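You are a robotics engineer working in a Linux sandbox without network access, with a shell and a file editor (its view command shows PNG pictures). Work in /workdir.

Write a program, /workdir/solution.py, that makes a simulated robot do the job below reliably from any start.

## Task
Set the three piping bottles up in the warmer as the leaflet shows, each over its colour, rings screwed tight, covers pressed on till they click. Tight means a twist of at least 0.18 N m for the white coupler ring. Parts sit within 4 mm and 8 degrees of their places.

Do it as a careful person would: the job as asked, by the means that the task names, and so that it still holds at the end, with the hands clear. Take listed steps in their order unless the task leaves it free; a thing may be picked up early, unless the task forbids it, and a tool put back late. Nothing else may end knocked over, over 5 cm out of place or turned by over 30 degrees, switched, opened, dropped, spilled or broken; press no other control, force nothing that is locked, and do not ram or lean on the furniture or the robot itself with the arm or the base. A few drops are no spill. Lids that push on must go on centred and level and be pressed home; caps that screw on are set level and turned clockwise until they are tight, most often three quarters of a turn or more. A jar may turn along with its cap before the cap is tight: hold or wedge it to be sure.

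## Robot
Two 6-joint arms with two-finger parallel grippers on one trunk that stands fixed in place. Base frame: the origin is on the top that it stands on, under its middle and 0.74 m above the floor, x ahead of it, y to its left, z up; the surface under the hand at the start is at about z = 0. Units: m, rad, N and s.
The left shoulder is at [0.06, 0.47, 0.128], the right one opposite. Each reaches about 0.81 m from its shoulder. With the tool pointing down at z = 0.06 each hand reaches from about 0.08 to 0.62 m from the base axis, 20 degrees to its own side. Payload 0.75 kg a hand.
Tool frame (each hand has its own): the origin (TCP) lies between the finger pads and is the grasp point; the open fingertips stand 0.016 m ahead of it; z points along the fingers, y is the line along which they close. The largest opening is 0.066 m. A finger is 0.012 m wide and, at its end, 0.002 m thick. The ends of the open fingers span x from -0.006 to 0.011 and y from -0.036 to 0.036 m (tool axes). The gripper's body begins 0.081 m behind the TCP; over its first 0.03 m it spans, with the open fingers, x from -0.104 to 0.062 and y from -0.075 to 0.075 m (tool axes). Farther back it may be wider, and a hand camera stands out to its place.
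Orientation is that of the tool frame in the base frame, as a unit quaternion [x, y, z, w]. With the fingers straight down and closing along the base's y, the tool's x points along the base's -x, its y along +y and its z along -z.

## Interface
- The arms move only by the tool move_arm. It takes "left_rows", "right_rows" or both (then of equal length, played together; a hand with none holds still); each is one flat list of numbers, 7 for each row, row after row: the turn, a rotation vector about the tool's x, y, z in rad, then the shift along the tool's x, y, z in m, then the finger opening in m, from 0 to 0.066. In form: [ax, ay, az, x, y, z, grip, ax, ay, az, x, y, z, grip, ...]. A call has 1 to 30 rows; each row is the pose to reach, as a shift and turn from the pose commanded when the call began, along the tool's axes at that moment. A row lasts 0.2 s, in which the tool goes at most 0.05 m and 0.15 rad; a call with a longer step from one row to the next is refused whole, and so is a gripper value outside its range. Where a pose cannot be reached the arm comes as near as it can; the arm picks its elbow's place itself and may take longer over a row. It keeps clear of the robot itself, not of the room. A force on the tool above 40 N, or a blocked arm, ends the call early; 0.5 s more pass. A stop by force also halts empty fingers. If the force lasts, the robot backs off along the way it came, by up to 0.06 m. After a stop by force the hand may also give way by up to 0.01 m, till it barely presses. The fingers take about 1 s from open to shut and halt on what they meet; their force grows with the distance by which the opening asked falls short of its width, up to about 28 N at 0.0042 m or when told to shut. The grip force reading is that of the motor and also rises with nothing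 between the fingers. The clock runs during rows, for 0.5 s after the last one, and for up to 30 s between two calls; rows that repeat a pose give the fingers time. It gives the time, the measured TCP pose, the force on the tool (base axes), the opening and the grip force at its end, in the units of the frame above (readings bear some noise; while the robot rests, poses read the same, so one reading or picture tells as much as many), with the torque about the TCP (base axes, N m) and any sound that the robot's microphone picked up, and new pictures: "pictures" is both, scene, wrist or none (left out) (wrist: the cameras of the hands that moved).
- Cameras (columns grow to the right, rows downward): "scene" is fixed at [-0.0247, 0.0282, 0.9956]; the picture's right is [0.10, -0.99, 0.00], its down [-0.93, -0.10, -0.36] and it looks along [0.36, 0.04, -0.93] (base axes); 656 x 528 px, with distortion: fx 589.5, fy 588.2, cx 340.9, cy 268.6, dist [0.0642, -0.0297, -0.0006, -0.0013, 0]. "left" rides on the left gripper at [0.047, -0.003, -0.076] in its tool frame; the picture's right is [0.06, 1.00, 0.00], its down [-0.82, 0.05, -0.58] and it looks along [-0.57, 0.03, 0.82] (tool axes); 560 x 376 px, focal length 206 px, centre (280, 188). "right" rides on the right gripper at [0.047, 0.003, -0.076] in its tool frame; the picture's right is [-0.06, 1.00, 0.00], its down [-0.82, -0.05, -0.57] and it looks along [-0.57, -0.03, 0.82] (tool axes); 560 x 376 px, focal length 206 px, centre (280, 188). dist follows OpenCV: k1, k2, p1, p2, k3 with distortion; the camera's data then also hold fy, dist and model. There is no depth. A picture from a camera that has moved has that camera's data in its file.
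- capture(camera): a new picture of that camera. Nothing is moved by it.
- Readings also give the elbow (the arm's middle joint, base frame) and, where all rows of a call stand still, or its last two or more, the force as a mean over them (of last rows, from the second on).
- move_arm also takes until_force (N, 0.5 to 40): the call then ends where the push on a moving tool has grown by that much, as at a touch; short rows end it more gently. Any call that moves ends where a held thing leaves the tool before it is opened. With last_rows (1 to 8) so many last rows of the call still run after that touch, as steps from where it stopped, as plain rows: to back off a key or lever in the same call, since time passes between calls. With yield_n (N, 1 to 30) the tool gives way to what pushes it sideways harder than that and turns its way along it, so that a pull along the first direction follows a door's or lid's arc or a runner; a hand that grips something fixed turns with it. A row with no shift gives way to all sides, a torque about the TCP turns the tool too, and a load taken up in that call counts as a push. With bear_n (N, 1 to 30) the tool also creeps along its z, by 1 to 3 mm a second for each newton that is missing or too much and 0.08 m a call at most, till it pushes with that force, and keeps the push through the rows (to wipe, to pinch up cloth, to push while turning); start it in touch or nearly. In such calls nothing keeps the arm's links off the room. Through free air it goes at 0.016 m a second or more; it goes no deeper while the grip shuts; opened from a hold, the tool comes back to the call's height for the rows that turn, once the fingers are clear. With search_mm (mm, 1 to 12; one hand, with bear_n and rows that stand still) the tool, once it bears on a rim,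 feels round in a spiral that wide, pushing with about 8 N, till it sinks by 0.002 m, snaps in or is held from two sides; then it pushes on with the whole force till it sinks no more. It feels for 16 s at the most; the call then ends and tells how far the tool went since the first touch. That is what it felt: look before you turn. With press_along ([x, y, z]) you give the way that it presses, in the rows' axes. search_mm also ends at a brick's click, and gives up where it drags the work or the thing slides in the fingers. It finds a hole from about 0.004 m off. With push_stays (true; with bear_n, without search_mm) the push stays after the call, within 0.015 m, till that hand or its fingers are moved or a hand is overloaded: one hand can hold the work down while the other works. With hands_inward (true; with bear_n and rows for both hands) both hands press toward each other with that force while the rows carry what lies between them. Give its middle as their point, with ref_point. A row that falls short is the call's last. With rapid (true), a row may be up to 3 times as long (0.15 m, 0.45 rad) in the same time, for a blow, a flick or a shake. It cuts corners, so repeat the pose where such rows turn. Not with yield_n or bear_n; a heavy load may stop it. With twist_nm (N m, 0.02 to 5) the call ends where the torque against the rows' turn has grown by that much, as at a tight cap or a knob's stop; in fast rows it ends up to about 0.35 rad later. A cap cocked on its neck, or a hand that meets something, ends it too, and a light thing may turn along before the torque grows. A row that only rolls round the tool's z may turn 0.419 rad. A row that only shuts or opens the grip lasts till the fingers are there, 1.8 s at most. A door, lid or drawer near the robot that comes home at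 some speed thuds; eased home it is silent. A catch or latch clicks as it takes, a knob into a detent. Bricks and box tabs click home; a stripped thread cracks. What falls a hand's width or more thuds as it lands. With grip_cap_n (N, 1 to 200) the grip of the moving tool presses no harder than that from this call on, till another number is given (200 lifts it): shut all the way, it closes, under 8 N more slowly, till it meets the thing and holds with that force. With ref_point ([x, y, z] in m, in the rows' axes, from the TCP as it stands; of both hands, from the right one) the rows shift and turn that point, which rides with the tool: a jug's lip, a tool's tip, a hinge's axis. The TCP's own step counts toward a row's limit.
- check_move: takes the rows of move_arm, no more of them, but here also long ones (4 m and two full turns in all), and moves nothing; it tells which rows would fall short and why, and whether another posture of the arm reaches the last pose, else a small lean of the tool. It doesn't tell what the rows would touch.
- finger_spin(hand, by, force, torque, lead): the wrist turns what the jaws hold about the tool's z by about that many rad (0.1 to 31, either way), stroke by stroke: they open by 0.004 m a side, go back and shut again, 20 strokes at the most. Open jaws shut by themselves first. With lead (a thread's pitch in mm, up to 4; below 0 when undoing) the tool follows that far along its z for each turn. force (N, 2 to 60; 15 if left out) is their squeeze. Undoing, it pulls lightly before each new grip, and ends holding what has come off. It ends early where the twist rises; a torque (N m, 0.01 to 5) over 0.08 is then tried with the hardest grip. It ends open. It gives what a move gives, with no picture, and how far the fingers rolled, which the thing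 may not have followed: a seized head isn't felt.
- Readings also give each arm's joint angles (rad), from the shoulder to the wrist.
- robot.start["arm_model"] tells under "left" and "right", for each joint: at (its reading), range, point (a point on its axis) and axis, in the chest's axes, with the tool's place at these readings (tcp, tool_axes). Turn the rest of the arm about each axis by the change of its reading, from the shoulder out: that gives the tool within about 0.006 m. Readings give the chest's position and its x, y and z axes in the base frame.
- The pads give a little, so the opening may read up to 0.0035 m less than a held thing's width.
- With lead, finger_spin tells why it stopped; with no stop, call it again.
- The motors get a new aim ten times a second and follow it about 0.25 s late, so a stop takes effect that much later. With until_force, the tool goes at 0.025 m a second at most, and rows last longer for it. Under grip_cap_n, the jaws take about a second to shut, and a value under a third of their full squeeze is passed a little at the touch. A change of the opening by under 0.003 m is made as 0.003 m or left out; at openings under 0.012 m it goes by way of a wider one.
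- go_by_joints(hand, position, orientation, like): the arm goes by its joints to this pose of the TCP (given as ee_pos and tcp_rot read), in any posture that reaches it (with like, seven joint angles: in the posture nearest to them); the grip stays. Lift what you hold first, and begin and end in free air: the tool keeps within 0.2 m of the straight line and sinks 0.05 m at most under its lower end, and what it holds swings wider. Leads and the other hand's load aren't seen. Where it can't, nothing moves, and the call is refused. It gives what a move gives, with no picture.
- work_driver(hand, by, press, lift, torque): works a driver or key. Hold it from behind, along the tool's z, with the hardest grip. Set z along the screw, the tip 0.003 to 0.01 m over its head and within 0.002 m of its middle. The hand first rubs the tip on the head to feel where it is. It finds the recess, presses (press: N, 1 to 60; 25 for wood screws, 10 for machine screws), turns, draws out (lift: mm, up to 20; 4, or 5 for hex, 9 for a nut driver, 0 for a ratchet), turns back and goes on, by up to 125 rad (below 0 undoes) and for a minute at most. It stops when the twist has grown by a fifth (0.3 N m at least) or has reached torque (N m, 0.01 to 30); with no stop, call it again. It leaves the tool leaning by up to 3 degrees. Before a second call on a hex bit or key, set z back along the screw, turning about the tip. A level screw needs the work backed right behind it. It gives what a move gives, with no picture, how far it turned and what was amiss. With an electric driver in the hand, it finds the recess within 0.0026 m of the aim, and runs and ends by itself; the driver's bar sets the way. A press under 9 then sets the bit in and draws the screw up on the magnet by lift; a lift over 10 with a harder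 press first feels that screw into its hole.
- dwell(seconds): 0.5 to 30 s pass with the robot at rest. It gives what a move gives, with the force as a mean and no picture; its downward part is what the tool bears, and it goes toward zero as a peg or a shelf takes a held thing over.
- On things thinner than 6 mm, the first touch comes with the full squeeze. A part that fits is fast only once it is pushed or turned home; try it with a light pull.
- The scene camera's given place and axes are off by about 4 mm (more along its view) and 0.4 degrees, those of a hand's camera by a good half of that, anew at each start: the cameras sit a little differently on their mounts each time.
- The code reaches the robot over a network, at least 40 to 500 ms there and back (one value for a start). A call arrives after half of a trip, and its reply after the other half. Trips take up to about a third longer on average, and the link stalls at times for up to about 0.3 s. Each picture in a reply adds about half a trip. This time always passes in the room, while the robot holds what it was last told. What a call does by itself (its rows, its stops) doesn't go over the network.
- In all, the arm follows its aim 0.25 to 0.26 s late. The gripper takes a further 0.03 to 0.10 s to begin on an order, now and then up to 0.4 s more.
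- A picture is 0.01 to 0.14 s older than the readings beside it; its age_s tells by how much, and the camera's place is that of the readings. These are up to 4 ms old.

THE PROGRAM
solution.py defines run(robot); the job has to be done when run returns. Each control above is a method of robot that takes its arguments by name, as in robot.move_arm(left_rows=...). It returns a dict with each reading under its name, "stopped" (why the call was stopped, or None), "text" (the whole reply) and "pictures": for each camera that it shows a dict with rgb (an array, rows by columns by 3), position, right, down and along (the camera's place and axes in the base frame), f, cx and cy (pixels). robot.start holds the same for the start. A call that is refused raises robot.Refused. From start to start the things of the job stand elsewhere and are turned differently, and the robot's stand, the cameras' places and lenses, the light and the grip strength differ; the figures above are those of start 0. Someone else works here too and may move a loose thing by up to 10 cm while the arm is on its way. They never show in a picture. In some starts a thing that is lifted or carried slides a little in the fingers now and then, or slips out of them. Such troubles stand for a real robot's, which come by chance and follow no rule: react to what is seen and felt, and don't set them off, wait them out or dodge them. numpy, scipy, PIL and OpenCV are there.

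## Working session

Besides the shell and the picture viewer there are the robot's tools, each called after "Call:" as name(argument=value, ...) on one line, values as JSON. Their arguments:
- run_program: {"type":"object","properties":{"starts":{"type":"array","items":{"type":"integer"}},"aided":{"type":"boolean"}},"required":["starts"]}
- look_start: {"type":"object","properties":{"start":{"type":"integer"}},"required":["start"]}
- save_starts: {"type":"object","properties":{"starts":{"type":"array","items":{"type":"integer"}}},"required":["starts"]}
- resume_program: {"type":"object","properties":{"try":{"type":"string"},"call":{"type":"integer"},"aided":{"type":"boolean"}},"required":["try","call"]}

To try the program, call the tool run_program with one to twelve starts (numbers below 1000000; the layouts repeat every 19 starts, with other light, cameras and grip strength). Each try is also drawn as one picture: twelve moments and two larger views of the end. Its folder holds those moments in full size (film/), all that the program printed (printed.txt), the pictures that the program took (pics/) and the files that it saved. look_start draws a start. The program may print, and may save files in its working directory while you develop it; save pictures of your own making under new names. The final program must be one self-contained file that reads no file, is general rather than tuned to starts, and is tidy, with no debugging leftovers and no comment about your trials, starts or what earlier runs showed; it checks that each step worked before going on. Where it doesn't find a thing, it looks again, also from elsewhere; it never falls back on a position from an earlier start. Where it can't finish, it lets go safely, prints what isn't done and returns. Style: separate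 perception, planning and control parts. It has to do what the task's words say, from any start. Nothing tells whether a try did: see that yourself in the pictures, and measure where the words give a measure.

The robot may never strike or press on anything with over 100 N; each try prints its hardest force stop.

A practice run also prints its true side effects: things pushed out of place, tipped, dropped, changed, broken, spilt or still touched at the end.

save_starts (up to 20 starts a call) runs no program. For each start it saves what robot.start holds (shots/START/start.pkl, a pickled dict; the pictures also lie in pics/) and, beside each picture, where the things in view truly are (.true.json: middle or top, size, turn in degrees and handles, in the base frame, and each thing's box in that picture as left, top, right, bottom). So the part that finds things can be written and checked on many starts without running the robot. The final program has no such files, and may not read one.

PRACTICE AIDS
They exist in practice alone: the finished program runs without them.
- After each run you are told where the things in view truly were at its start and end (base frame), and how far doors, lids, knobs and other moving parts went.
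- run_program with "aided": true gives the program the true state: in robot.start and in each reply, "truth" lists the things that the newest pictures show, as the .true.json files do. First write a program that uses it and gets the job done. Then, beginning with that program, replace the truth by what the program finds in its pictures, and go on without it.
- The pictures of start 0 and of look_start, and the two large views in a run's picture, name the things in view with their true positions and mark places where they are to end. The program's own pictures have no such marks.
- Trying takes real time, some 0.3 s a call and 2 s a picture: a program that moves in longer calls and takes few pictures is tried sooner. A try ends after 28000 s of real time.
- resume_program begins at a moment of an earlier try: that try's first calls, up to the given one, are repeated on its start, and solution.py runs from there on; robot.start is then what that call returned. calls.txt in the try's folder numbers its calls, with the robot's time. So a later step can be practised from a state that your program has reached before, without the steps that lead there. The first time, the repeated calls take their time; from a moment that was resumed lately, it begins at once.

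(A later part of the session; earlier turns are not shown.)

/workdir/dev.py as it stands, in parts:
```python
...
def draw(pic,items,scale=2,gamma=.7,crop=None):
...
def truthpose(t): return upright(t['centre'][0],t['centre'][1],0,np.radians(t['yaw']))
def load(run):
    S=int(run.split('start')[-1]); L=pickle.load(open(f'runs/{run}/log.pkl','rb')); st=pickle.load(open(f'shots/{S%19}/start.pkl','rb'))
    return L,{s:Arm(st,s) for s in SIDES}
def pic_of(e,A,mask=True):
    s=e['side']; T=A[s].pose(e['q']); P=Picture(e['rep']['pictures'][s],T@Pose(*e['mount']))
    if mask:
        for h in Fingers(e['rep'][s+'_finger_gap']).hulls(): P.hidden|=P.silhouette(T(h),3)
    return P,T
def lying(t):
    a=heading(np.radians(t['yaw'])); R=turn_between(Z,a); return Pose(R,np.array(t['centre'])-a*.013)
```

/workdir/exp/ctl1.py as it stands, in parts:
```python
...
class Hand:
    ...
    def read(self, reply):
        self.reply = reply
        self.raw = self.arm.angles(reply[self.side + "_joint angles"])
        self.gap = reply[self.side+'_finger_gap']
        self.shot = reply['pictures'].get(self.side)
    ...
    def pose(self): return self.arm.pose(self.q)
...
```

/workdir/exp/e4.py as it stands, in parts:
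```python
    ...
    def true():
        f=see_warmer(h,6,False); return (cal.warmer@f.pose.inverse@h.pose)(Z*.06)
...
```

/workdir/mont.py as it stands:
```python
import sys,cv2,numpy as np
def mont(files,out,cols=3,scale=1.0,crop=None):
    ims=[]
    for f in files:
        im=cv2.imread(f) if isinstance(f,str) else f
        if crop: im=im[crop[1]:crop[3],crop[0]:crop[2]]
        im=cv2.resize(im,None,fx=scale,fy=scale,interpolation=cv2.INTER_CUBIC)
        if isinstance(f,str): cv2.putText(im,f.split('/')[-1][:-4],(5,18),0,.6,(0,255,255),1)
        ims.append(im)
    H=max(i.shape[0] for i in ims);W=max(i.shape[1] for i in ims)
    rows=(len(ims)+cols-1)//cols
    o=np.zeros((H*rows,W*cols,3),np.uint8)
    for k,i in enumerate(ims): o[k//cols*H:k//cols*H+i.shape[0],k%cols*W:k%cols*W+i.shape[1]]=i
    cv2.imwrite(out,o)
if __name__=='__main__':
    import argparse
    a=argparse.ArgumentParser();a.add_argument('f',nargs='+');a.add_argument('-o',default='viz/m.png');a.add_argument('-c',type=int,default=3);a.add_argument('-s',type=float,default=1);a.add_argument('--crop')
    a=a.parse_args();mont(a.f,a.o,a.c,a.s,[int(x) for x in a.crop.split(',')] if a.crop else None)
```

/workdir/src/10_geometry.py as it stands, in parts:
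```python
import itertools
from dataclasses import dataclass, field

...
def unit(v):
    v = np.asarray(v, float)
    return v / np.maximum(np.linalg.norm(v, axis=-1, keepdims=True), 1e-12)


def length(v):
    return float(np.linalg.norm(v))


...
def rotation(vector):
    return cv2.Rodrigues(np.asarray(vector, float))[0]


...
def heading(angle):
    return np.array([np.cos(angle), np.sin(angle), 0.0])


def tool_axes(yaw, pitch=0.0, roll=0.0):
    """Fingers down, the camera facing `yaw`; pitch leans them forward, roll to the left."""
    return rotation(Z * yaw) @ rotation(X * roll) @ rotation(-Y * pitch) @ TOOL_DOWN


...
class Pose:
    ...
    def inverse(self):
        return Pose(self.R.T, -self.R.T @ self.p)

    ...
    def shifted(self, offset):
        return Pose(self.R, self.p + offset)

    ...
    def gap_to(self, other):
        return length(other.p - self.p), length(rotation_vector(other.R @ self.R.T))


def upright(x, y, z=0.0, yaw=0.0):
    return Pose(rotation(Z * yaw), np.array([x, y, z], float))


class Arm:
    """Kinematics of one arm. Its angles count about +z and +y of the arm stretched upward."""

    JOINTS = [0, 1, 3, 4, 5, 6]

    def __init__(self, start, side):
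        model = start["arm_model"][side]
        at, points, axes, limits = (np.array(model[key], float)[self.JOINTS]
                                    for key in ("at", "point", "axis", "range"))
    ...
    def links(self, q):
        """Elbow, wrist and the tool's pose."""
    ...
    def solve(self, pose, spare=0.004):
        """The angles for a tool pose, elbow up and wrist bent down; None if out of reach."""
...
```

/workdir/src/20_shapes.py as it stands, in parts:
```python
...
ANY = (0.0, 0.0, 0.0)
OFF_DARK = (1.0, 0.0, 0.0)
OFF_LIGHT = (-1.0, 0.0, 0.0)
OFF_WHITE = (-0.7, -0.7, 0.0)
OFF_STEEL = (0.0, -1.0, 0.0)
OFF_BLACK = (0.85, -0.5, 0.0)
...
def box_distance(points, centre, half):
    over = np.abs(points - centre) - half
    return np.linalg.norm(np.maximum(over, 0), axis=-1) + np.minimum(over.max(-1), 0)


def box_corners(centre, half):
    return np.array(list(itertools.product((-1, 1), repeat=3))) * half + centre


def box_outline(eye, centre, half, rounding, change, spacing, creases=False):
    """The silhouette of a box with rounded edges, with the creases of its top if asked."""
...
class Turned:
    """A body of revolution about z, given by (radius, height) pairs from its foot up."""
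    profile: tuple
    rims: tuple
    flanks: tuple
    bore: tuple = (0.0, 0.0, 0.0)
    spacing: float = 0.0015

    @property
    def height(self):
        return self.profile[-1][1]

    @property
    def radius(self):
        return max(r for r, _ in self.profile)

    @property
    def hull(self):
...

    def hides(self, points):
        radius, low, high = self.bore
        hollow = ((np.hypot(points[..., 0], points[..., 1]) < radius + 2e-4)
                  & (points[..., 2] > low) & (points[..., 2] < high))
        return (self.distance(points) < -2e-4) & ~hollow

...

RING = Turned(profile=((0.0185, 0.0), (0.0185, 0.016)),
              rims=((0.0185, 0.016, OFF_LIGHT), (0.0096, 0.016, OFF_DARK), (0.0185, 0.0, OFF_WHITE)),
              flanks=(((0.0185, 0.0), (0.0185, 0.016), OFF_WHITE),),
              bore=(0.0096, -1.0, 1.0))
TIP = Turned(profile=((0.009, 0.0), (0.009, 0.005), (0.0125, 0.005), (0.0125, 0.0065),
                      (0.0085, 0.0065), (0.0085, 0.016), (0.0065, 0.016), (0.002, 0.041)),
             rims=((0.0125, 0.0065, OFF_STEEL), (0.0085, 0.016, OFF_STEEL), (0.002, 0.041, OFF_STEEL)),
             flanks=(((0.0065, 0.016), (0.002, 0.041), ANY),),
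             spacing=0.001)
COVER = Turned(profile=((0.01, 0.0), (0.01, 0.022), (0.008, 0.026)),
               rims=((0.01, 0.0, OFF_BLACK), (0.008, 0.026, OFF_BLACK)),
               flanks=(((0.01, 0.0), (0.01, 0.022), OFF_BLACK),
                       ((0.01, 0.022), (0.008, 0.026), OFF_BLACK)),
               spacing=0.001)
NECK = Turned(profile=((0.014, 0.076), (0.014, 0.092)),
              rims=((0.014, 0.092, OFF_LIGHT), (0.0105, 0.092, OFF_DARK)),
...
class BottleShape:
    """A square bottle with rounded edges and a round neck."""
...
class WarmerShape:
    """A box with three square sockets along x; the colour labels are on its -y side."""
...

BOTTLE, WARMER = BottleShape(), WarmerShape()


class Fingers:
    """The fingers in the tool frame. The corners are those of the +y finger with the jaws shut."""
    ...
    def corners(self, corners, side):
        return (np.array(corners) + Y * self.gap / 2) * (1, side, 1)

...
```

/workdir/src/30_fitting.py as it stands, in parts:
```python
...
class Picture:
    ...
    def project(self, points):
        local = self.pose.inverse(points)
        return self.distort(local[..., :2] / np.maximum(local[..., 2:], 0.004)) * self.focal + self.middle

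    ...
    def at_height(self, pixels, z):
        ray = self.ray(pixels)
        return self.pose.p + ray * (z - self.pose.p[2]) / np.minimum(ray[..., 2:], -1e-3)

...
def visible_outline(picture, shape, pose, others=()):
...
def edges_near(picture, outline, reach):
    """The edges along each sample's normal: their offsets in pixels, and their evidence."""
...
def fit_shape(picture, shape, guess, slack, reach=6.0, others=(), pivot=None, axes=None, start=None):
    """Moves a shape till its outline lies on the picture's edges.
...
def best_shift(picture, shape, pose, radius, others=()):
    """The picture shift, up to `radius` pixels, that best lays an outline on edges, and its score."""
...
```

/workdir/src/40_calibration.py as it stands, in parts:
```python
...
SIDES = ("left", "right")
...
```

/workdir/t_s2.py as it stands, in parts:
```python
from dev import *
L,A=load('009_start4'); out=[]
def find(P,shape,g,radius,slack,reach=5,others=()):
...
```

View /workdir/viz/m.png

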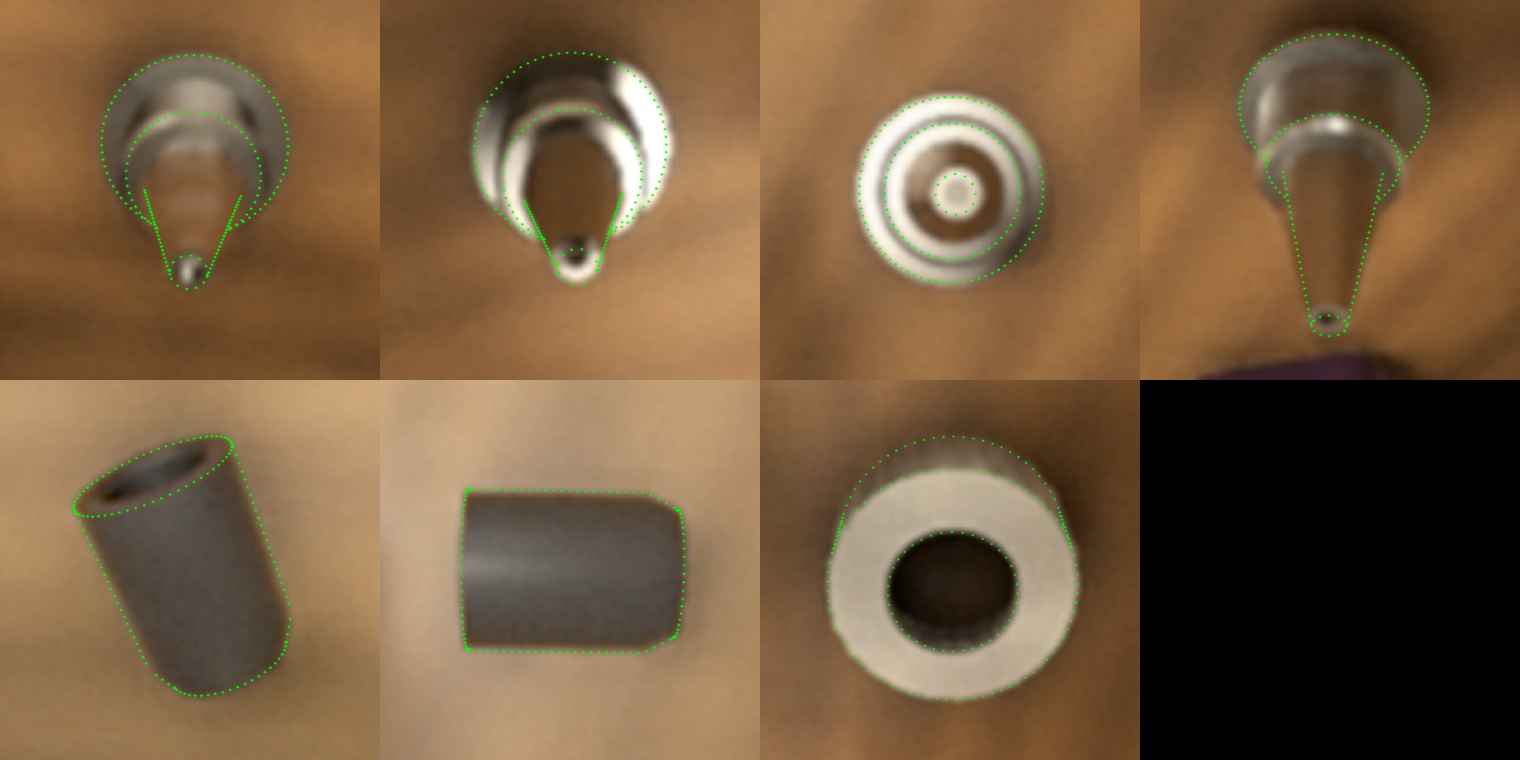

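```bash
cd /workdir; cat > t_s3.py <<'E'
from dev import *
from scipy.optimize import minimize
L,A=load('009_start4')
def find(P,shape,g,radius,slack,reach=5,others=()):
    sh,sc=best_shift(P,shape,g,radius,others); c=g(Z*shape.height/2)
    u=P.project(c); g2=g.shifted(P.at_height(u+sh,c[2])-c)
    return fit_shape(P,shape,g2,slack,reach=reach,others=others,pivot=g2(Z*shape.height/2))
V=[]
for e in L:
    if e['tag']=='tip' and 'thing' in e:
        P,T=pic_of(e,A,True); V.append((P,find(P,TIP,truthpose(e['thing']),12,[.003,.003,.0003,.002,.002,.001]).pose))
def mk(p):
    zf,rc,zc,rb,ra,rf=np.array(p)*1e-3
    return Turned(profile=((0.009, 0.0), (0.009, zf-.0015), (rf, zf-.0015), (rf, zf),(rc, zf), (rc, zc), (rb, zc), (ra, 0.041)),
             rims=((rf, zf, OFF_STEEL), (rc, zc, OFF_STEEL), (ra, 0.041, OFF_STEEL)),
             flanks=(((rb, zc), (ra, 0.041), ANY),((rc,zf),(rc,zc),ANY)),spacing=0.001)
def cost(p,show=False):
    S=mk(p); tot=0
    for P,g in V:
        f=fit_shape(P,S,g,[.003,.003,.0005,.002,.002,.001],reach=2.1)
        o=visible_outline(P,S,f.pose); off,ev=edges_near(P,o,3); tot+=(ev*np.exp(-.5*(off/.6)**2)).max(1).mean()
        if show: print(round(f.score,2),f.pose.p*1e3)
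    return -tot/len(V)
p=np.array([6.5,9,16,6.2,2.3,12.5])
for it in range(3):
    for k,st in enumerate([.7,.25,.7,.25,.2,.2]):
        c=[cost(p+np.eye(6)[k]*st*d) for d in (-2,-1,0,1,2)]; p[k]+=st*(np.argmin(c)-2)
    print(p,min(c))
cost(p,True); S=mk(p); out=[]
for P,g in V:
    f=fit_shape(P,S,g,[.003,.003,.0005,.002,.002,.001],reach=2.1); r=.024*206/length(P.pose.p-g.p-Z*.02)
    out.append(cv2.resize(draw(P,[(S,f.pose)],scale=6,gamma=.8,crop=(P.project(f.pose(Z*.02)),r)),(380,380),interpolation=cv2.INTER_AREA))
mont([out[k] for k in (0,3,5,6)],'viz/m.png',4)
E
python3 t_s3.py
```

```text
[ 7.9  9.5 17.4  6.7  2.5 12.9] -0.5184391136900726
[ 7.9   9.5  18.1   6.95  2.5  12.9 ] -0.531487766007431
[ 7.9   9.75 18.8   6.95  2.5  12.9 ] -0.5352850700444647
0.59 [236.11  61.36  -0.02]
0.57 [237.56  62.15   0.18]
0.62 [236.93  63.61   0.3 ]
0.72 [235.34  63.47   0.27]
0.71 [235.88  62.18   0.21]
0.53 [235.2   63.13   0.54]
0.71 [237.12  60.98   0.48]
```

View /workdir/viz/m.png

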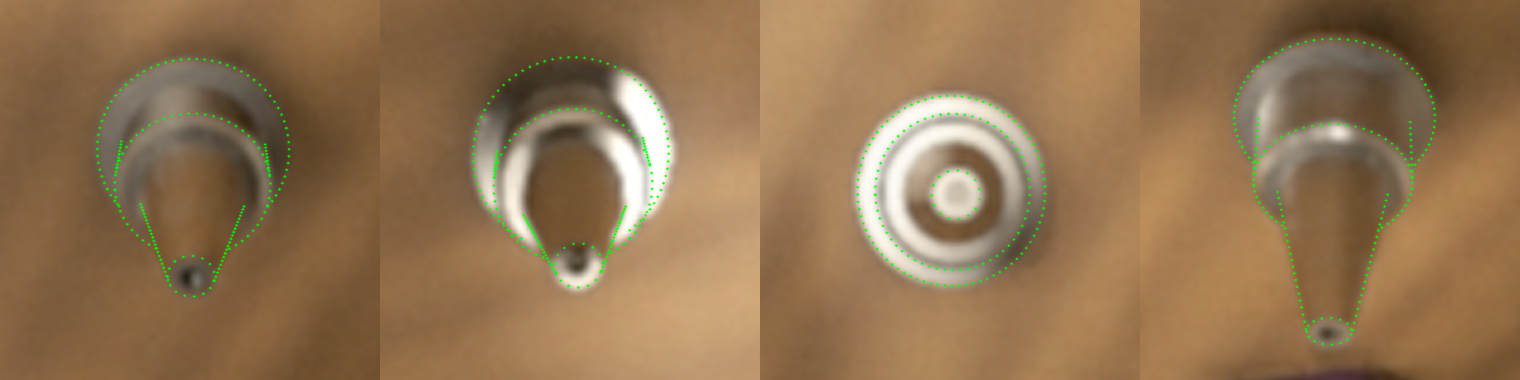

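```bash
cd /workdir; python3 - <<'E'
s=open('src/20_shapes.py').read()
a=s.index('RING = Turned('); b=s.index('NECK = Turned(')
s=s[:a]+'''RING = Turned(profile=((0.0185, 0.0), (0.0185, 0.016)),
              rims=((0.0185, 0.016, OFF_LIGHT), (0.0098, 0.016, OFF_DARK), (0.0185, 0.0, OFF_WHITE)),
              flanks=(((0.0185, 0.0), (0.0185, 0.016), OFF_WHITE),),
              bore=(0.0098, -1.0, 1.0))
TIP = Turned(profile=((0.009, 0.0), (0.009, 0.006), (0.0127, 0.006), (0.0127, 0.0075),
                      (0.0093, 0.0075), (0.0093, 0.018), (0.0067, 0.018), (0.0024, 0.041)),
             rims=((0.0127, 0.0075, OFF_STEEL), (0.0093, 0.018, OFF_STEEL), (0.0024, 0.041, OFF_STEEL)),
             flanks=(((0.0067, 0.018), (0.0024, 0.041), ANY), ((0.0093, 0.0075), (0.0093, 0.018), ANY)),
             spacing=0.001)
COVER = Turned(profile=((0.0098, 0.0), (0.0098, 0.022), (0.0078, 0.026)),
               rims=((0.0098, 0.0, OFF_BLACK), (0.0078, 0.026, OFF_BLACK)),
               flanks=(((0.0098, 0.0), (0.0098, 0.022), OFF_BLACK),
                       ((0.0098, 0.022), (0.0078, 0.026), OFF_BLACK)),
               spacing=0.001)
'''+s[b:]
s=s.replace('''BOTTLE, WARMER = BottleShape(), WarmerShape()
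''','''class BlockShape:
    """The wooden nozzle block, with three holes along x."""
    centre, half = np.array([0, 0, 0.007]), np.array([0.075, 0.022, 0.007])
    height, radius = 0.014, 0.078
    hull = box_corners(centre, half)

    def distance(self, points):
        return box_distance(points, self.centre, self.half)

    def hides(self, points):
        return self.distance(points) < -3e-4

    def outline(self, eye):
        return np.vstack(box_outline(eye, self.centre, self.half, 0.0, ANY, 0.004))


class LeafletShape:
    """A folded card that stands like a tent; its printed side looks along -y."""
    width, depth, height, radius = 0.42, 0.193, 0.265, 0.235
    hull = np.array([(x * width / 2, y, z) for x in (-1, 1) for y, z in ((-0.0965, 0), (0.0965, 0), (0, 0.265))])

    def distance(self, points):
        slope = unit([self.height, self.depth / 2])
        face = (np.abs(points[..., 1]) - self.depth / 2) * slope[0] + points[..., 2] * slope[1]
        return np.maximum(face, np.maximum(np.abs(points[..., 0]) - self.width / 2, points[..., 2] - self.height))

    def hides(self, points):
        return self.distance(points) < -3e-4


BOTTLE, WARMER, BLOCK, LEAFLET = BottleShape(), WarmerShape(), BlockShape(), LeafletShape()
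CAMERA_POST = Turned(profile=((0.055, 0.0), (0.055, 0.03), (0.025, 0.035), (0.025, 0.7)), rims=(), flanks=())
ARM_FOOT = Turned(profile=((0.11, 0.0), (0.11, 0.025), (0.065, 0.03), (0.065, 0.17)), rims=(), flanks=())
''')
s=s.replace("for x in (-1, 1) for y, z in ((-0.0965, 0), (0.0965, 0), (0, 0.265))])","for x in (-1, 1) for y, z in ((-0.0965, 0), (0.0965, 0), (0, 0.265))])").replace("hull = np.array([(x * width / 2, y, z)","hull = np.array([(x * 0.21, y, z)")
s=s.replace('''    def hides(self, points):
        return np.zeros(points.shape[:-1], bool)
''','''    def skin(self):
        """Points all over both fingers."""
        z = np.r_[0.016:-0.02:-0.005, -0.026:-0.08:-0.01]
        stations = (-0.075, -0.05, -0.033, 0.016)
        x_low, x_high, y_low, y_high = (np.interp(z, stations, values) for values in (
            (-0.02, -0.025, -0.019, -0.004), (0.027, 0.027, 0.018, 0.009),
            (0.007, 0.006, 0.005, 0.0), (0.035, 0.028, 0.024, 0.002)))
        x_middle = (x_low + x_high) / 2
        points = np.vstack([np.c_[x, y, z] for x in (x_low, x_middle, x_high) for y in (y_low, y_high)])
        return np.vstack([self.corners(points, side) for side in (-1, 1)])

    def hides(self, points):
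        return np.zeros(points.shape[:-1], bool)
''')
s+='''

def gripper_body():
    """Points over the gripper's body and the camera brackets, in the tool frame."""
    x, y = np.linspace(-0.104, 0.062, 9), np.linspace(-0.075, 0.075, 8)
    face = np.array(list(itertools.product(x, y)))
    rim = face[np.isin(face[:, 0], x[[0, -1]]) | np.isin(face[:, 1], y[[0, -1]])]
    return np.vstack([np.c_[layer, np.full(len(layer), z)]
                      for layer, z in ((face, -0.081), (rim, -0.111), (rim * 0.85, -0.145))])


GRIPPER_BODY = gripper_body()
'''
open('src/20_shapes.py','w').write(s)
E
python3 - <<'E'
import json,numpy as np,sys
sys.path.insert(0,'/workdir')
from dev import *
for S in range(19):
    T=json.load(open(f'/workdir/shots/{S}/pics/000_scene.true.json'))['things']
    def g(n): return [t for t in T if n in t['name']]
    w=truthpose(g('warmer')[0]); b=g('block'); small=g('tip')+g('ring'); bot=g('bottle')
    c=np.array([t['centre'] for t in small]); c[:,2]=.005
    db=BLOCK.distance(truthpose(b[0]).inverse(c)).min() if b else -1
    dw=WARMER.distance(w.inverse(c)).min(); cb=np.array([t['centre'] for t in bot])
    dd=np.linalg.norm(c[:,None,:2]-c[None,:,:2],axis=-1)+np.eye(len(c))
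    so=[np.hypot(*(w(X*k*.075)[:2]-[.06,.47])) for k in(-1,0,1)]; sr=[np.hypot(*(w(X*k*.075)[:2]-[.06,-.47])) for k in(-1,0,1)]
    print(S,len(T),'block %.3f warmer %.3f small %.3f bottle %.3f b-w %.3f pole %.3f leaf %.3f %.3f'%(db,dw,dd.min(),np.linalg.norm(c[:,None,:2]-cb[None,:,:2],axis=-1).min(),WARMER.distance(w.inverse(cb*[1,1,.2])).min(),np.hypot(*c[:,:2].T).min(),LEAFLET.distance(truthpose(g('leaf')[0]).inverse(np.r_[c,cb*[1,1,0]])).min(),LEAFLET.distance(truthpose(g('leaf')[0]).inverse(w(WARMER.hull))).min()),np.minimum(so,sr).round(2),'yaw',g('warmer')[0]['yaw'])
E
```

```text
0 15 block 0.057 warmer 0.053 small 0.109 bottle 0.102 b-w 0.144 pole 0.128 leaf 0.123 0.037 [0.49 0.52 0.56] yaw -104.0
1 15 block 0.035 warmer 0.068 small 0.071 bottle 0.140 b-w 0.114 pole 0.160 leaf 0.039 0.079 [0.44 0.43 0.44] yaw -137.0
2 14 block 0.110 warmer 0.068 small 0.090 bottle 0.160 b-w 0.056 pole 0.136 leaf 0.072 0.221 [0.34 0.28 0.22] yaw 97.0
3 15 block 0.054 warmer 0.093 small 0.069 bottle 0.073 b-w 0.081 pole 0.110 leaf 0.052 0.145 [0.47 0.41 0.36] yaw 162.0
4 15 block 0.059 warmer 0.103 small 0.077 bottle 0.088 b-w 0.099 pole 0.098 leaf 0.047 0.172 [0.36 0.31 0.27] yaw 178.0
5 15 block 0.042 warmer 0.141 small 0.057 bottle 0.130 b-w 0.058 pole 0.117 leaf 0.091 0.129 [0.4  0.47 0.55] yaw -74.0
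6 15 block 0.054 warmer 0.059 small 0.063 bottle 0.083 b-w 0.074 pole 0.170 leaf 0.103 0.086 [0.53 0.47 0.41] yaw 173.0
7 15 block 0.048 warmer 0.067 small 0.054 bottle 0.091 b-w 0.082 pole 0.228 leaf 0.075 0.077 [0.38 0.34 0.32] yaw -171.0
8 15 block 0.063 warmer 0.054 small 0.054 bottle 0.065 b-w 0.058 pole 0.206 leaf 0.053 0.180 [0.38 0.33 0.29] yaw 159.0
9 15 block 0.044 warmer 0.073 small 0.066 bottle 0.088 b-w 0.143 pole 0.210 leaf 0.051 0.138 [0.47 0.48 0.51] yaw 4.0
10 15 block 0.039 warmer 0.089 small 0.072 bottle 0.093 b-w 0.083 pole 0.123 leaf 0.084 0.034 [0.62 0.55 0.48] yaw 144.0
11 15 block 0.068 warmer 0.042 small 0.074 bottle 0.066 b-w 0.090 pole 0.208 leaf 0.084 0.129 [0.4  0.46 0.52] yaw -91.0
12 15 block 0.065 warmer 0.071 small 0.055 bottle 0.215 b-w 0.070 pole 0.146 leaf 0.091 0.175 [0.27 0.28 0.3 ] yaw 23.0
13 13 block 0.074 warmer 0.032 small 0.086 bottle 0.319 b-w 0.067 pole 0.206 leaf 0.115 0.160 [0.45 0.52 0.49] yaw -78.0
14 15 block 0.054 warmer 0.057 small 0.062 bottle 0.080 b-w 0.083 pole 0.216 leaf 0.115 0.199 [0.47 0.49 0.5 ] yaw 16.0
15 15 block 0.073 warmer 0.058 small 0.053 bottle 0.113 b-w 0.062 pole 0.116 leaf 0.054 0.064 [0.5  0.54 0.59] yaw -7.0
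16 15 block 0.038 warmer 0.036 small 0.086 bottle 0.106 b-w 0.155 pole 0.190 leaf 0.110 0.037 [0.53 0.57 0.62] yaw 1.0
17 15 block 0.069 warmer 0.153 small 0.081 bottle 0.077 b-w 0.085 pole 0.142 leaf 0.152 0.094 [0.44 0.38 0.32] yaw 169.0
18 15 block 0.046 warmer 0.050 small 0.063 bottle 0.072 b-w 0.084 pole 0.179 leaf 0.095 0.189 [0.43 0.5  0.52] yaw -86.0
```

```bash
cd /workdir; cat > src/60_planning.py <<'E'


# ----------------------------------------------------------------------------
# Planning: clearance, grasps and routes
# ----------------------------------------------------------------------------
@dataclass(frozen=True)
class Grip:
    """How a kind of part is held: where along its axis, how wide it is there, how far to open."""
    height: float
    width: float
    opening: float


GRIPS = {"bottle": Grip(0.060, 0.040, 0.064), "tip": Grip(0.016, 0.018, 0.040),
         "ring": Grip(0.009, 0.037, 0.056), "cover": Grip(0.015, 0.020, 0.040)}
PAD = np.array([0.001, 0.0, 0.010])
LEANS = np.radians([0, 12, -12, 24, -24, 35, -35, 45, -45, 55, -55, 65, -65, 78, -78, 90, -90,
                    102, -102, 115, -115, 135, -135])
STAND_OFF = 0.055
TIGHT, ROOMY = 0.010, 0.030


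def hold_for(kind, lean):
    """A part's pose in the tool frame, when the fingers lean that much from its axis."""
    axes = tool_axes(0, lean).T
    return Pose(axes, PAD - axes[:, 2] * GRIPS[kind].height)


def spun(kind, pose):
    """The poses that a part's symmetry makes alike and that keep the jaws level."""
    count = 2 if abs(pose.R[2, 2]) < 0.7 else 4 if kind == "bottle" else 24
    return [Pose(pose.R @ rotation(Z * 2 * np.pi * k / count), pose.p) for k in range(count)]


def distance_to(points, things):
    """Each point's distance from the nearest of some things; exact only where it is small."""
    least = np.full(points.shape[:-1], 0.1)
    low, high = points.reshape(-1, 3).min(0), points.reshape(-1, 3).max(0)
    for thing in things:
        hull = thing.pose(thing.shape.hull)
        if (hull.min(0) < high + 0.06).all() and (hull.max(0) > low - 0.06).all():
            least = np.minimum(least, thing.shape.distance(thing.pose.inverse(points)))
    return least


def room(arm, q, gap, things, load=None):
    """The clearance of an arm; `load` gives the points of what it holds, in the tool frame."""
    elbow, wrist, tool = arm.links(q)
    fingers = tool(finger_skin(round(gap, 3)))
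    if load is not None:
        fingers = np.vstack([fingers, tool(load)])
    body = tool(GRIPPER_BODY)
    forearm = np.vstack([np.linspace(wrist, tool(-Z * 0.14), 3), np.linspace(wrist, elbow, 8)[1:5]])
    distances = distance_to(np.vstack([fingers, body, forearm]), things)
    return min(distances[:len(fingers)].min() + 0.006, distances[len(fingers):-len(forearm)].min(),
               distances[-len(forearm):].min() - 0.04, body[:, 2].min() + 0.002)


@dataclass
class Stance:
    """A tool pose to work at, with the arm's angles there and at the stand-off above it."""
    tool: Pose
    q: np.ndarray
    above: np.ndarray
    cost: float


def strain(arm, q):
    """A cost for postures near the end of the reach, of a joint's range, or of a straight wrist."""
    span = length(arm.links(q)[1] - arm.shoulder)
    return (max(0, span - 0.575) / 0.025 + max(0, 0.26 - span) / 0.05 + 0.04 * q[5] ** 2
            + 3 * max(0, abs(q[5]) - 2.5) + 0.15 * q[3] ** 2 + 3 * max(0, 0.55 - q[4]) + 4 * max(0, q[4] - 1.95))


def best_stance(arm, tools, gap, things, liking=None):
    """The least awkward of some tool poses that the arm reaches with room to spare."""
    options = []
    for tool in tools:
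        q, above = arm.solve(tool), arm.solve(tool.shifted(Z * STAND_OFF))
        if q is not None and above is not None and np.abs(above - q).max() < 0.7:
            cost = strain(arm, above) + 0.8 * np.arccos(np.clip(-tool.R[2, 2], -1, 1)) ** 2
            options.append(Stance(tool, q, above, cost + (liking(q) if liking else 0)))
    best = None
    for option in sorted(options, key=lambda stance: stance.cost):
        if best and best.cost <= option.cost:
            break
        clear = min(room(arm, q, gap, things) for q in (option.q, (option.q + option.above) / 2, option.above))
        option.cost += 2.5 * max(0, 1 - (clear - TIGHT) / (ROOMY - TIGHT)) ** 2
        if clear > TIGHT and (best is None or option.cost < best.cost):
            best = option
    return best


def stance_for(arm, kind, pose, hold, gap, things, liking=None):
    tools = [place @ hold.inverse for place in spun(kind, pose)]
    return best_stance(arm, [tool for tool in tools if tool.R[2, 2] < -0.35], gap, things, liking)


@dataclass
class Transfer:
    """One arm's plan to take a part and to set it down in another pose."""
    side: str
    hold: Pose
    take: Stance
    give: Stance
    goal: Pose

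    @property
    def cost(self):
        return self.take.cost + self.give.cost


def plan_transfer(arms, part, goal, things, beneath=(), liking=None):
    """The best way for one of `arms` to bring a part to a pose, on top of the things `beneath`."""
    grip, plans = GRIPS[part.kind], []
    around = [thing for thing in things if thing is not part]
    beside = [thing for thing in around if thing not in beneath]
    for (side, arm), lean in itertools.product(arms.items(), LEANS):
        hold = hold_for(part.kind, lean)
        take = stance_for(arm, part.kind, part.pose, hold, grip.opening, around)
        give = take and stance_for(arm, part.kind, goal, hold, grip.width + 0.014, beside, liking)
        if give:
            plans.append(Transfer(side, hold, take, give, goal))
    return min(plans, key=lambda plan: plan.cost, default=None)


def raised(arm, q, height, radius=1.0):
    """The posture with the tool at least that high, drawn toward the shoulder as far as needed."""
    tool = arm.pose(q)
    out = heading(q[0])
    reach = (tool.p - arm.shoulder) @ out
    for pull in np.arange(max(0, reach - radius), 0.4, 0.02):
        lifted = arm.solve(tool.shifted(Z * max(0, height - tool.p[2]) - out * pull), spare=0.01)
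        if lifted is not None and np.abs(lifted - q)[3:].max() < 1.2:
            return lifted
    return q - [0, max(0, height - tool.p[2]) / max(reach, 0.25), 0, 0, 0, 0]


def sweep(arm, start, end):
    """About how far the tool, or a corner of it, goes between two postures."""
    poses = [arm.pose(q) for q in np.linspace(start, end, 5)]
    return np.sum([a.gap_to(b) for a, b in zip(poses, poses[1:])], axis=0)


def plan_route(arm, start, end, gap, things, load=None):
    """Postures that lead from one to another, as low and short as the clearance allows."""
    ends = [(arm.pose(q).p, room(arm, q, gap, things, load)) for q in (start, end)]
    routes = [[start, end]]
    for height in (0.14, 0.18, 0.22, 0.26, 0.31):
        first, last = raised(arm, start, height), raised(arm, end, height)
        routes.append([start, first, last, end])
        if height > 0.2:
            routes.append([start, first, raised(arm, first, height, 0.33), raised(arm, last, height, 0.33), last, end])
    best, best_spare = None, -np.inf
    for route in routes:
        spare = np.inf
        for a, b in zip(route, route[1:]):
            shift, turn = sweep(arm, a, b)
            for q in np.linspace(a, b, 2 + int(shift / 0.02 + turn / 0.2))[1:]:
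                tool = arm.pose(q)
                wanted = min(ROOMY, *(clear - 0.004 + 0.12 * length(tool.p - p) for p, clear in ends))
                lowest = tool(load if load is not None else [Z * 0.016])[:, 2].min()
                spare = min(spare, min(room(arm, q, gap, things, load), lowest + 0.006) - wanted)
                if spare < best_spare:
                    break
        if spare > best_spare:
            best, best_spare = route, spare
        if spare >= 0:
            break
    return best[1:] if best_spare > -0.015 else None


def parked(arm):
    """A posture to the arm's own side, out of the scene camera's view of the work."""
    swing = 1.2 * np.sign(arm.shoulder[1])
    return arm.solve(Pose(tool_axes(swing), arm.shoulder * (1, 1, 0) + heading(swing) * 0.28 + Z * 0.28))
E
python3 - <<'E'
s=open('src/20_shapes.py').read()
s=s.replace('''def gripper_body():''','''@functools.cache
def finger_skin(gap):
    return Fingers(gap).skin()


def gripper_body():''')
s=s.replace('''    @property
    def hull(self):''','''    @functools.cached_property
    def hull(self):''')
s+='''

@dataclass(eq=False)
class Thing:
    kind: str
    shape: object
    pose: Pose
    colour: str = ""

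    @property
    def centre(self):
        return self.pose(Z * self.shape.height / 2)

    @property
    def name(self):
        return f"{self.colour} {self.kind}".strip()
'''
open('src/20_shapes.py','w').write(s)
s=open('src/10_geometry.py').read()
s=s.replace('import itertools\n','import functools\nimport itertools\n')
s=s.replace('''class Arm:''','''def lying(centre, yaw, shape):
    """The pose of a shape on its side, its top end pointing along `yaw`."""
    return Pose(rotation(Z * yaw) @ rotation(Y * np.pi / 2), centre - heading(yaw) * shape.height / 2)


class Arm:''')
open('src/10_geometry.py','w').write(s)
s=open('dev.py').read()
s=s[:s.index('def lying(t)')]
open('dev.py','w').write(s)
E
cat > exp/truth.py <<'E'

def truth_things(T,arms):
    out=[]
    for t in T:
        n=t['name']; c=np.array(t['centre']); yaw=np.radians(t['yaw'])
        for key,kind,shape in (('warmer','warmer',WARMER),('bottle','bottle',BOTTLE),('steel','tip',TIP),('ring','ring',RING),('cover','cover',COVER),('block','block',BLOCK),('leaflet','leaflet',LEAFLET)):
            if key in n:
                pose=lying(c,yaw,shape) if t['tilt']>45 else upright(c[0],c[1],max(0,t['foot_top_z'][0]),yaw)
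                out.append(Thing(kind,shape,pose,n.split()[0] if kind=='bottle' else '')); break
    out.append(Thing('post',CAMERA_POST,upright(0,0)))
    out+=[Thing('foot',ARM_FOOT,upright(*a.shoulder[:2])) for a in arms.values()]
    return out
E
cat >> dev.py <<'E'
exec(open('/workdir/exp/truth.py').read())
def world(S):
    st=pickle.load(open(f'shots/{S}/start.pkl','rb')); A={s:Arm(st,s) for s in SIDES}
    return st,A,truth_things(json.load(open(f'shots/{S}/pics/000_scene.true.json'))['things'],A)
E
cat > t_plan.py <<'E'
from dev import *
for S in range(19):
    st,A,T=world(S); W=[t for t in T if t.kind=='warmer'][0].pose; t0=time.time(); line=''
    def fmt(p): return '%s%+d/%+d:%.1f'%(p.side[0],np.degrees(np.arcsin(-p.take.tool.R[2,0])),np.degrees(np.arcsin(-p.give.tool.R[2,0])),p.cost) if p else '----'
    B=[]
    for k,c in enumerate(('orange','green','purple')):
        b=[t for t in T if t.colour==c][0]; g=W@upright((k-1)*.075,0,.016); p=plan_transfer(A,b,g,T); line+=fmt(p)+' '; b.pose=g; B.append([b])
    for kind,z in (('tip',.102),('ring',.096),('cover',.121)):
        line+='| '
        for k,t in enumerate([t for t in T if t.kind==kind]):
            g=W@upright((k-1)*.075,0,z); p=plan_transfer(A,t,g,T,B[k]); line+=fmt(p)+' '; t.pose=g; B[k].append(t)
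    print(S,line,'%.1fs'%(time.time()-t0))
E
python3 t_plan.py
```

```text
0 l+0/+0:0.0 l+0/+0:0.0 l+12/+11:0.2 | l+0/+0:0.0 l+23/+23:0.3 r+24/+23:0.6 | l-12/-11:0.2 r+45/+44:2.7 l+12/+11:0.1 | l-35/+54:1.4 r-35/+54:1.5 r+24/-64:1.5  3.7s
1 l+0/+0:0.0 l+0/+0:0.2 l+0/+0:0.1 | l+24/+24:0.3 l+0/+0:0.0 r+24/+24:0.3 | l+0/+0:0.0 l+35/+35:0.7 r+24/+24:0.3 | r-35/+54:3.5 r-24/+64:3.0 r+24/-64:1.7  3.0s
2 l+0/+0:0.0 l+0/+0:0.0 l+0/+0:0.0 | l+0/+0:0.0 l+11/+12:0.1 | r+45/+44:1.2 l+45/+44:1.9 l+0/+0:0.0 | l+24/-64:1.4 r-24/+64:3.6 l-24/+64:1.5  2.3s
3 l+0/+0:0.0 l+12/+12:0.2 l+12/+12:0.3 | r+35/+35:0.8 r+35/+35:0.7 l+24/+24:0.5 | r+24/+24:0.8 l+0/+0:0.0 l-12/-12:0.6 | r+24/-64:1.6 ---- r-35/+55:1.4  2.9s
4 l-12/-11:0.3 l+0/+0:0.0 l+0/+0:0.1 | l+0/+0:0.0 l+0/+0:0.0 l+24/+23:0.3 | l+0/+0:0.0 l+12/+11:0.1 l-12/-11:0.1 | r-24/+64:2.3 r-35/+54:1.4 l+45/-44:1.3  3.1s
5 l+0/+0:0.0 r+24/+24:0.6 l+12/+12:0.1 | l-24/-24:0.4 r+24/+24:0.4 l-12/-12:0.4 | r+44/+45:1.9 r+24/+24:0.5 r+12/+12:0.1 | l-35/+55:2.4 r+24/-64:1.6 ----  2.8s
6 l+0/+0:0.0 l+0/+0:0.0 l+0/+0:0.0 | l+12/+12:0.1 l+0/+0:0.1 r+45/+45:1.3 | r+54/+55:4.5 l+0/+0:0.0 l+0/+0:0.0 | l+35/-55:1.4 r-24/+64:1.9 r-24/+64:1.4  2.7s
7 l+0/+0:0.1 l+0/+0:0.1 l+0/+0:0.1 | l+35/+35:0.6 l+45/+45:1.6 l+45/+45:1.1 | r+55/+55:4.3 l+0/+0:0.0 l+24/+24:0.3 | r+24/-64:4.1 r-35/+55:1.3 r+35/-55:1.5  2.8s
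8 l+0/+0:0.0 l+0/+0:0.1 l+0/+0:0.1 | l+12/+11:0.1 l+0/+0:0.0 l+12/+11:0.1 | r+24/+23:0.5 r+35/+34:1.7 r+34/+34:2.1 | r+34/-54:1.5 ---- r-24/+64:3.5  2.7s
9 l+0/+0:0.0 l+0/+0:0.1 l+0/+0:0.1 | l+0/+0:0.0 r+0/+0:0.0 r+12/+12:0.1 | l+0/+0:0.1 r+34/+35:1.2 r+24/+24:0.4 | r-24/+64:1.6 r+34/-55:1.5 r-35/+55:1.4  4.3s
10 l+24/+24:0.5 l+12/+12:0.1 l+0/+0:0.0 | l+34/+35:0.7 l-12/-12:0.3 l+24/+24:0.3 | r+34/+35:0.8 r+35/+35:0.7 r+35/+35:0.9 | r-34/+55:1.4 r-24/+64:1.5 r-35/+55:1.3  2.6s
11 l+12/+12:0.1 l+0/+0:0.0 l+0/+0:0.0 | l-12/-12:0.2 r+24/+24:0.7 r+12/+12:0.1 | l+0/+0:0.8 r+24/+24:0.5 r+12/+12:0.1 | r-24/+64:1.5 l-35/+54:2.2 ----  2.5s
12 l+0/+0:0.1 l+0/+0:0.1 l+0/+0:0.1 | l+0/+0:0.0 l+34/+35:0.9 l+45/+45:1.6 | l+0/+0:0.0 r+55/+55:5.0 l+44/+45:2.5 | l+35/-54:1.3 l+45/-45:1.3 l+35/-55:1.2  2.6s
13 l+0/+0:0.0 l+0/+0:0.0 l+24/+24:0.3 | r+24/+24:0.4 r+12/+12:0.1 r+0/+0:0.0 | r-24/-24:1.0 | ---- r+35/-55:1.5 r+24/-64:1.5  1.5s
14 l+0/+0:0.0 l+0/+0:0.1 r+12/+12:0.1 | r-12/-12:0.1 r+0/+0:0.0 r+23/+24:0.3 | l+0/+0:0.0 r+0/+0:0.0 r+12/+12:0.1 | r+35/-55:1.5 ---- l+24/-64:1.4  3.1s
15 l+0/+0:0.0 l+11/+12:0.1 l+24/+24:0.4 | r+12/+12:0.1 r+23/+24:0.3 l+24/+24:0.5 | r+24/+24:0.3 r+24/+24:0.4 r+24/+24:0.8 | r-24/+64:1.5 ---- r-24/+64:1.5  3.2s
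16 l+0/+0:0.1 l+24/+24:0.4 l+35/+35:1.4 | r+11/+12:0.1 l+24/+24:0.3 r+35/+35:0.8 | l+23/+24:0.3 r-24/-24:0.5 l+34/+35:0.9 | l+35/-54:1.9 r+24/-64:1.6 r+24/-64:1.9  3.0s
17 l-12/-12:0.1 l+0/+0:0.0 l+0/+0:0.0 | l+12/+12:0.1 l+0/+0:0.0 r+44/+45:2.0 | l+24/+24:0.3 l+35/+35:0.8 l+35/+35:0.6 | r-24/+64:2.5 r-35/+55:1.1 r-35/+55:1.2  2.3s
18 l+0/+0:0.0 l+0/+0:0.0 l+12/+12:0.1 | r+35/+35:0.8 r+24/+24:0.5 r-11/-12:0.2 | l+0/+0:0.0 l+12/+12:0.1 r+0/+0:0.0 | r-35/+55:1.3 ---- r-35/+55:1.5  3.0s
```

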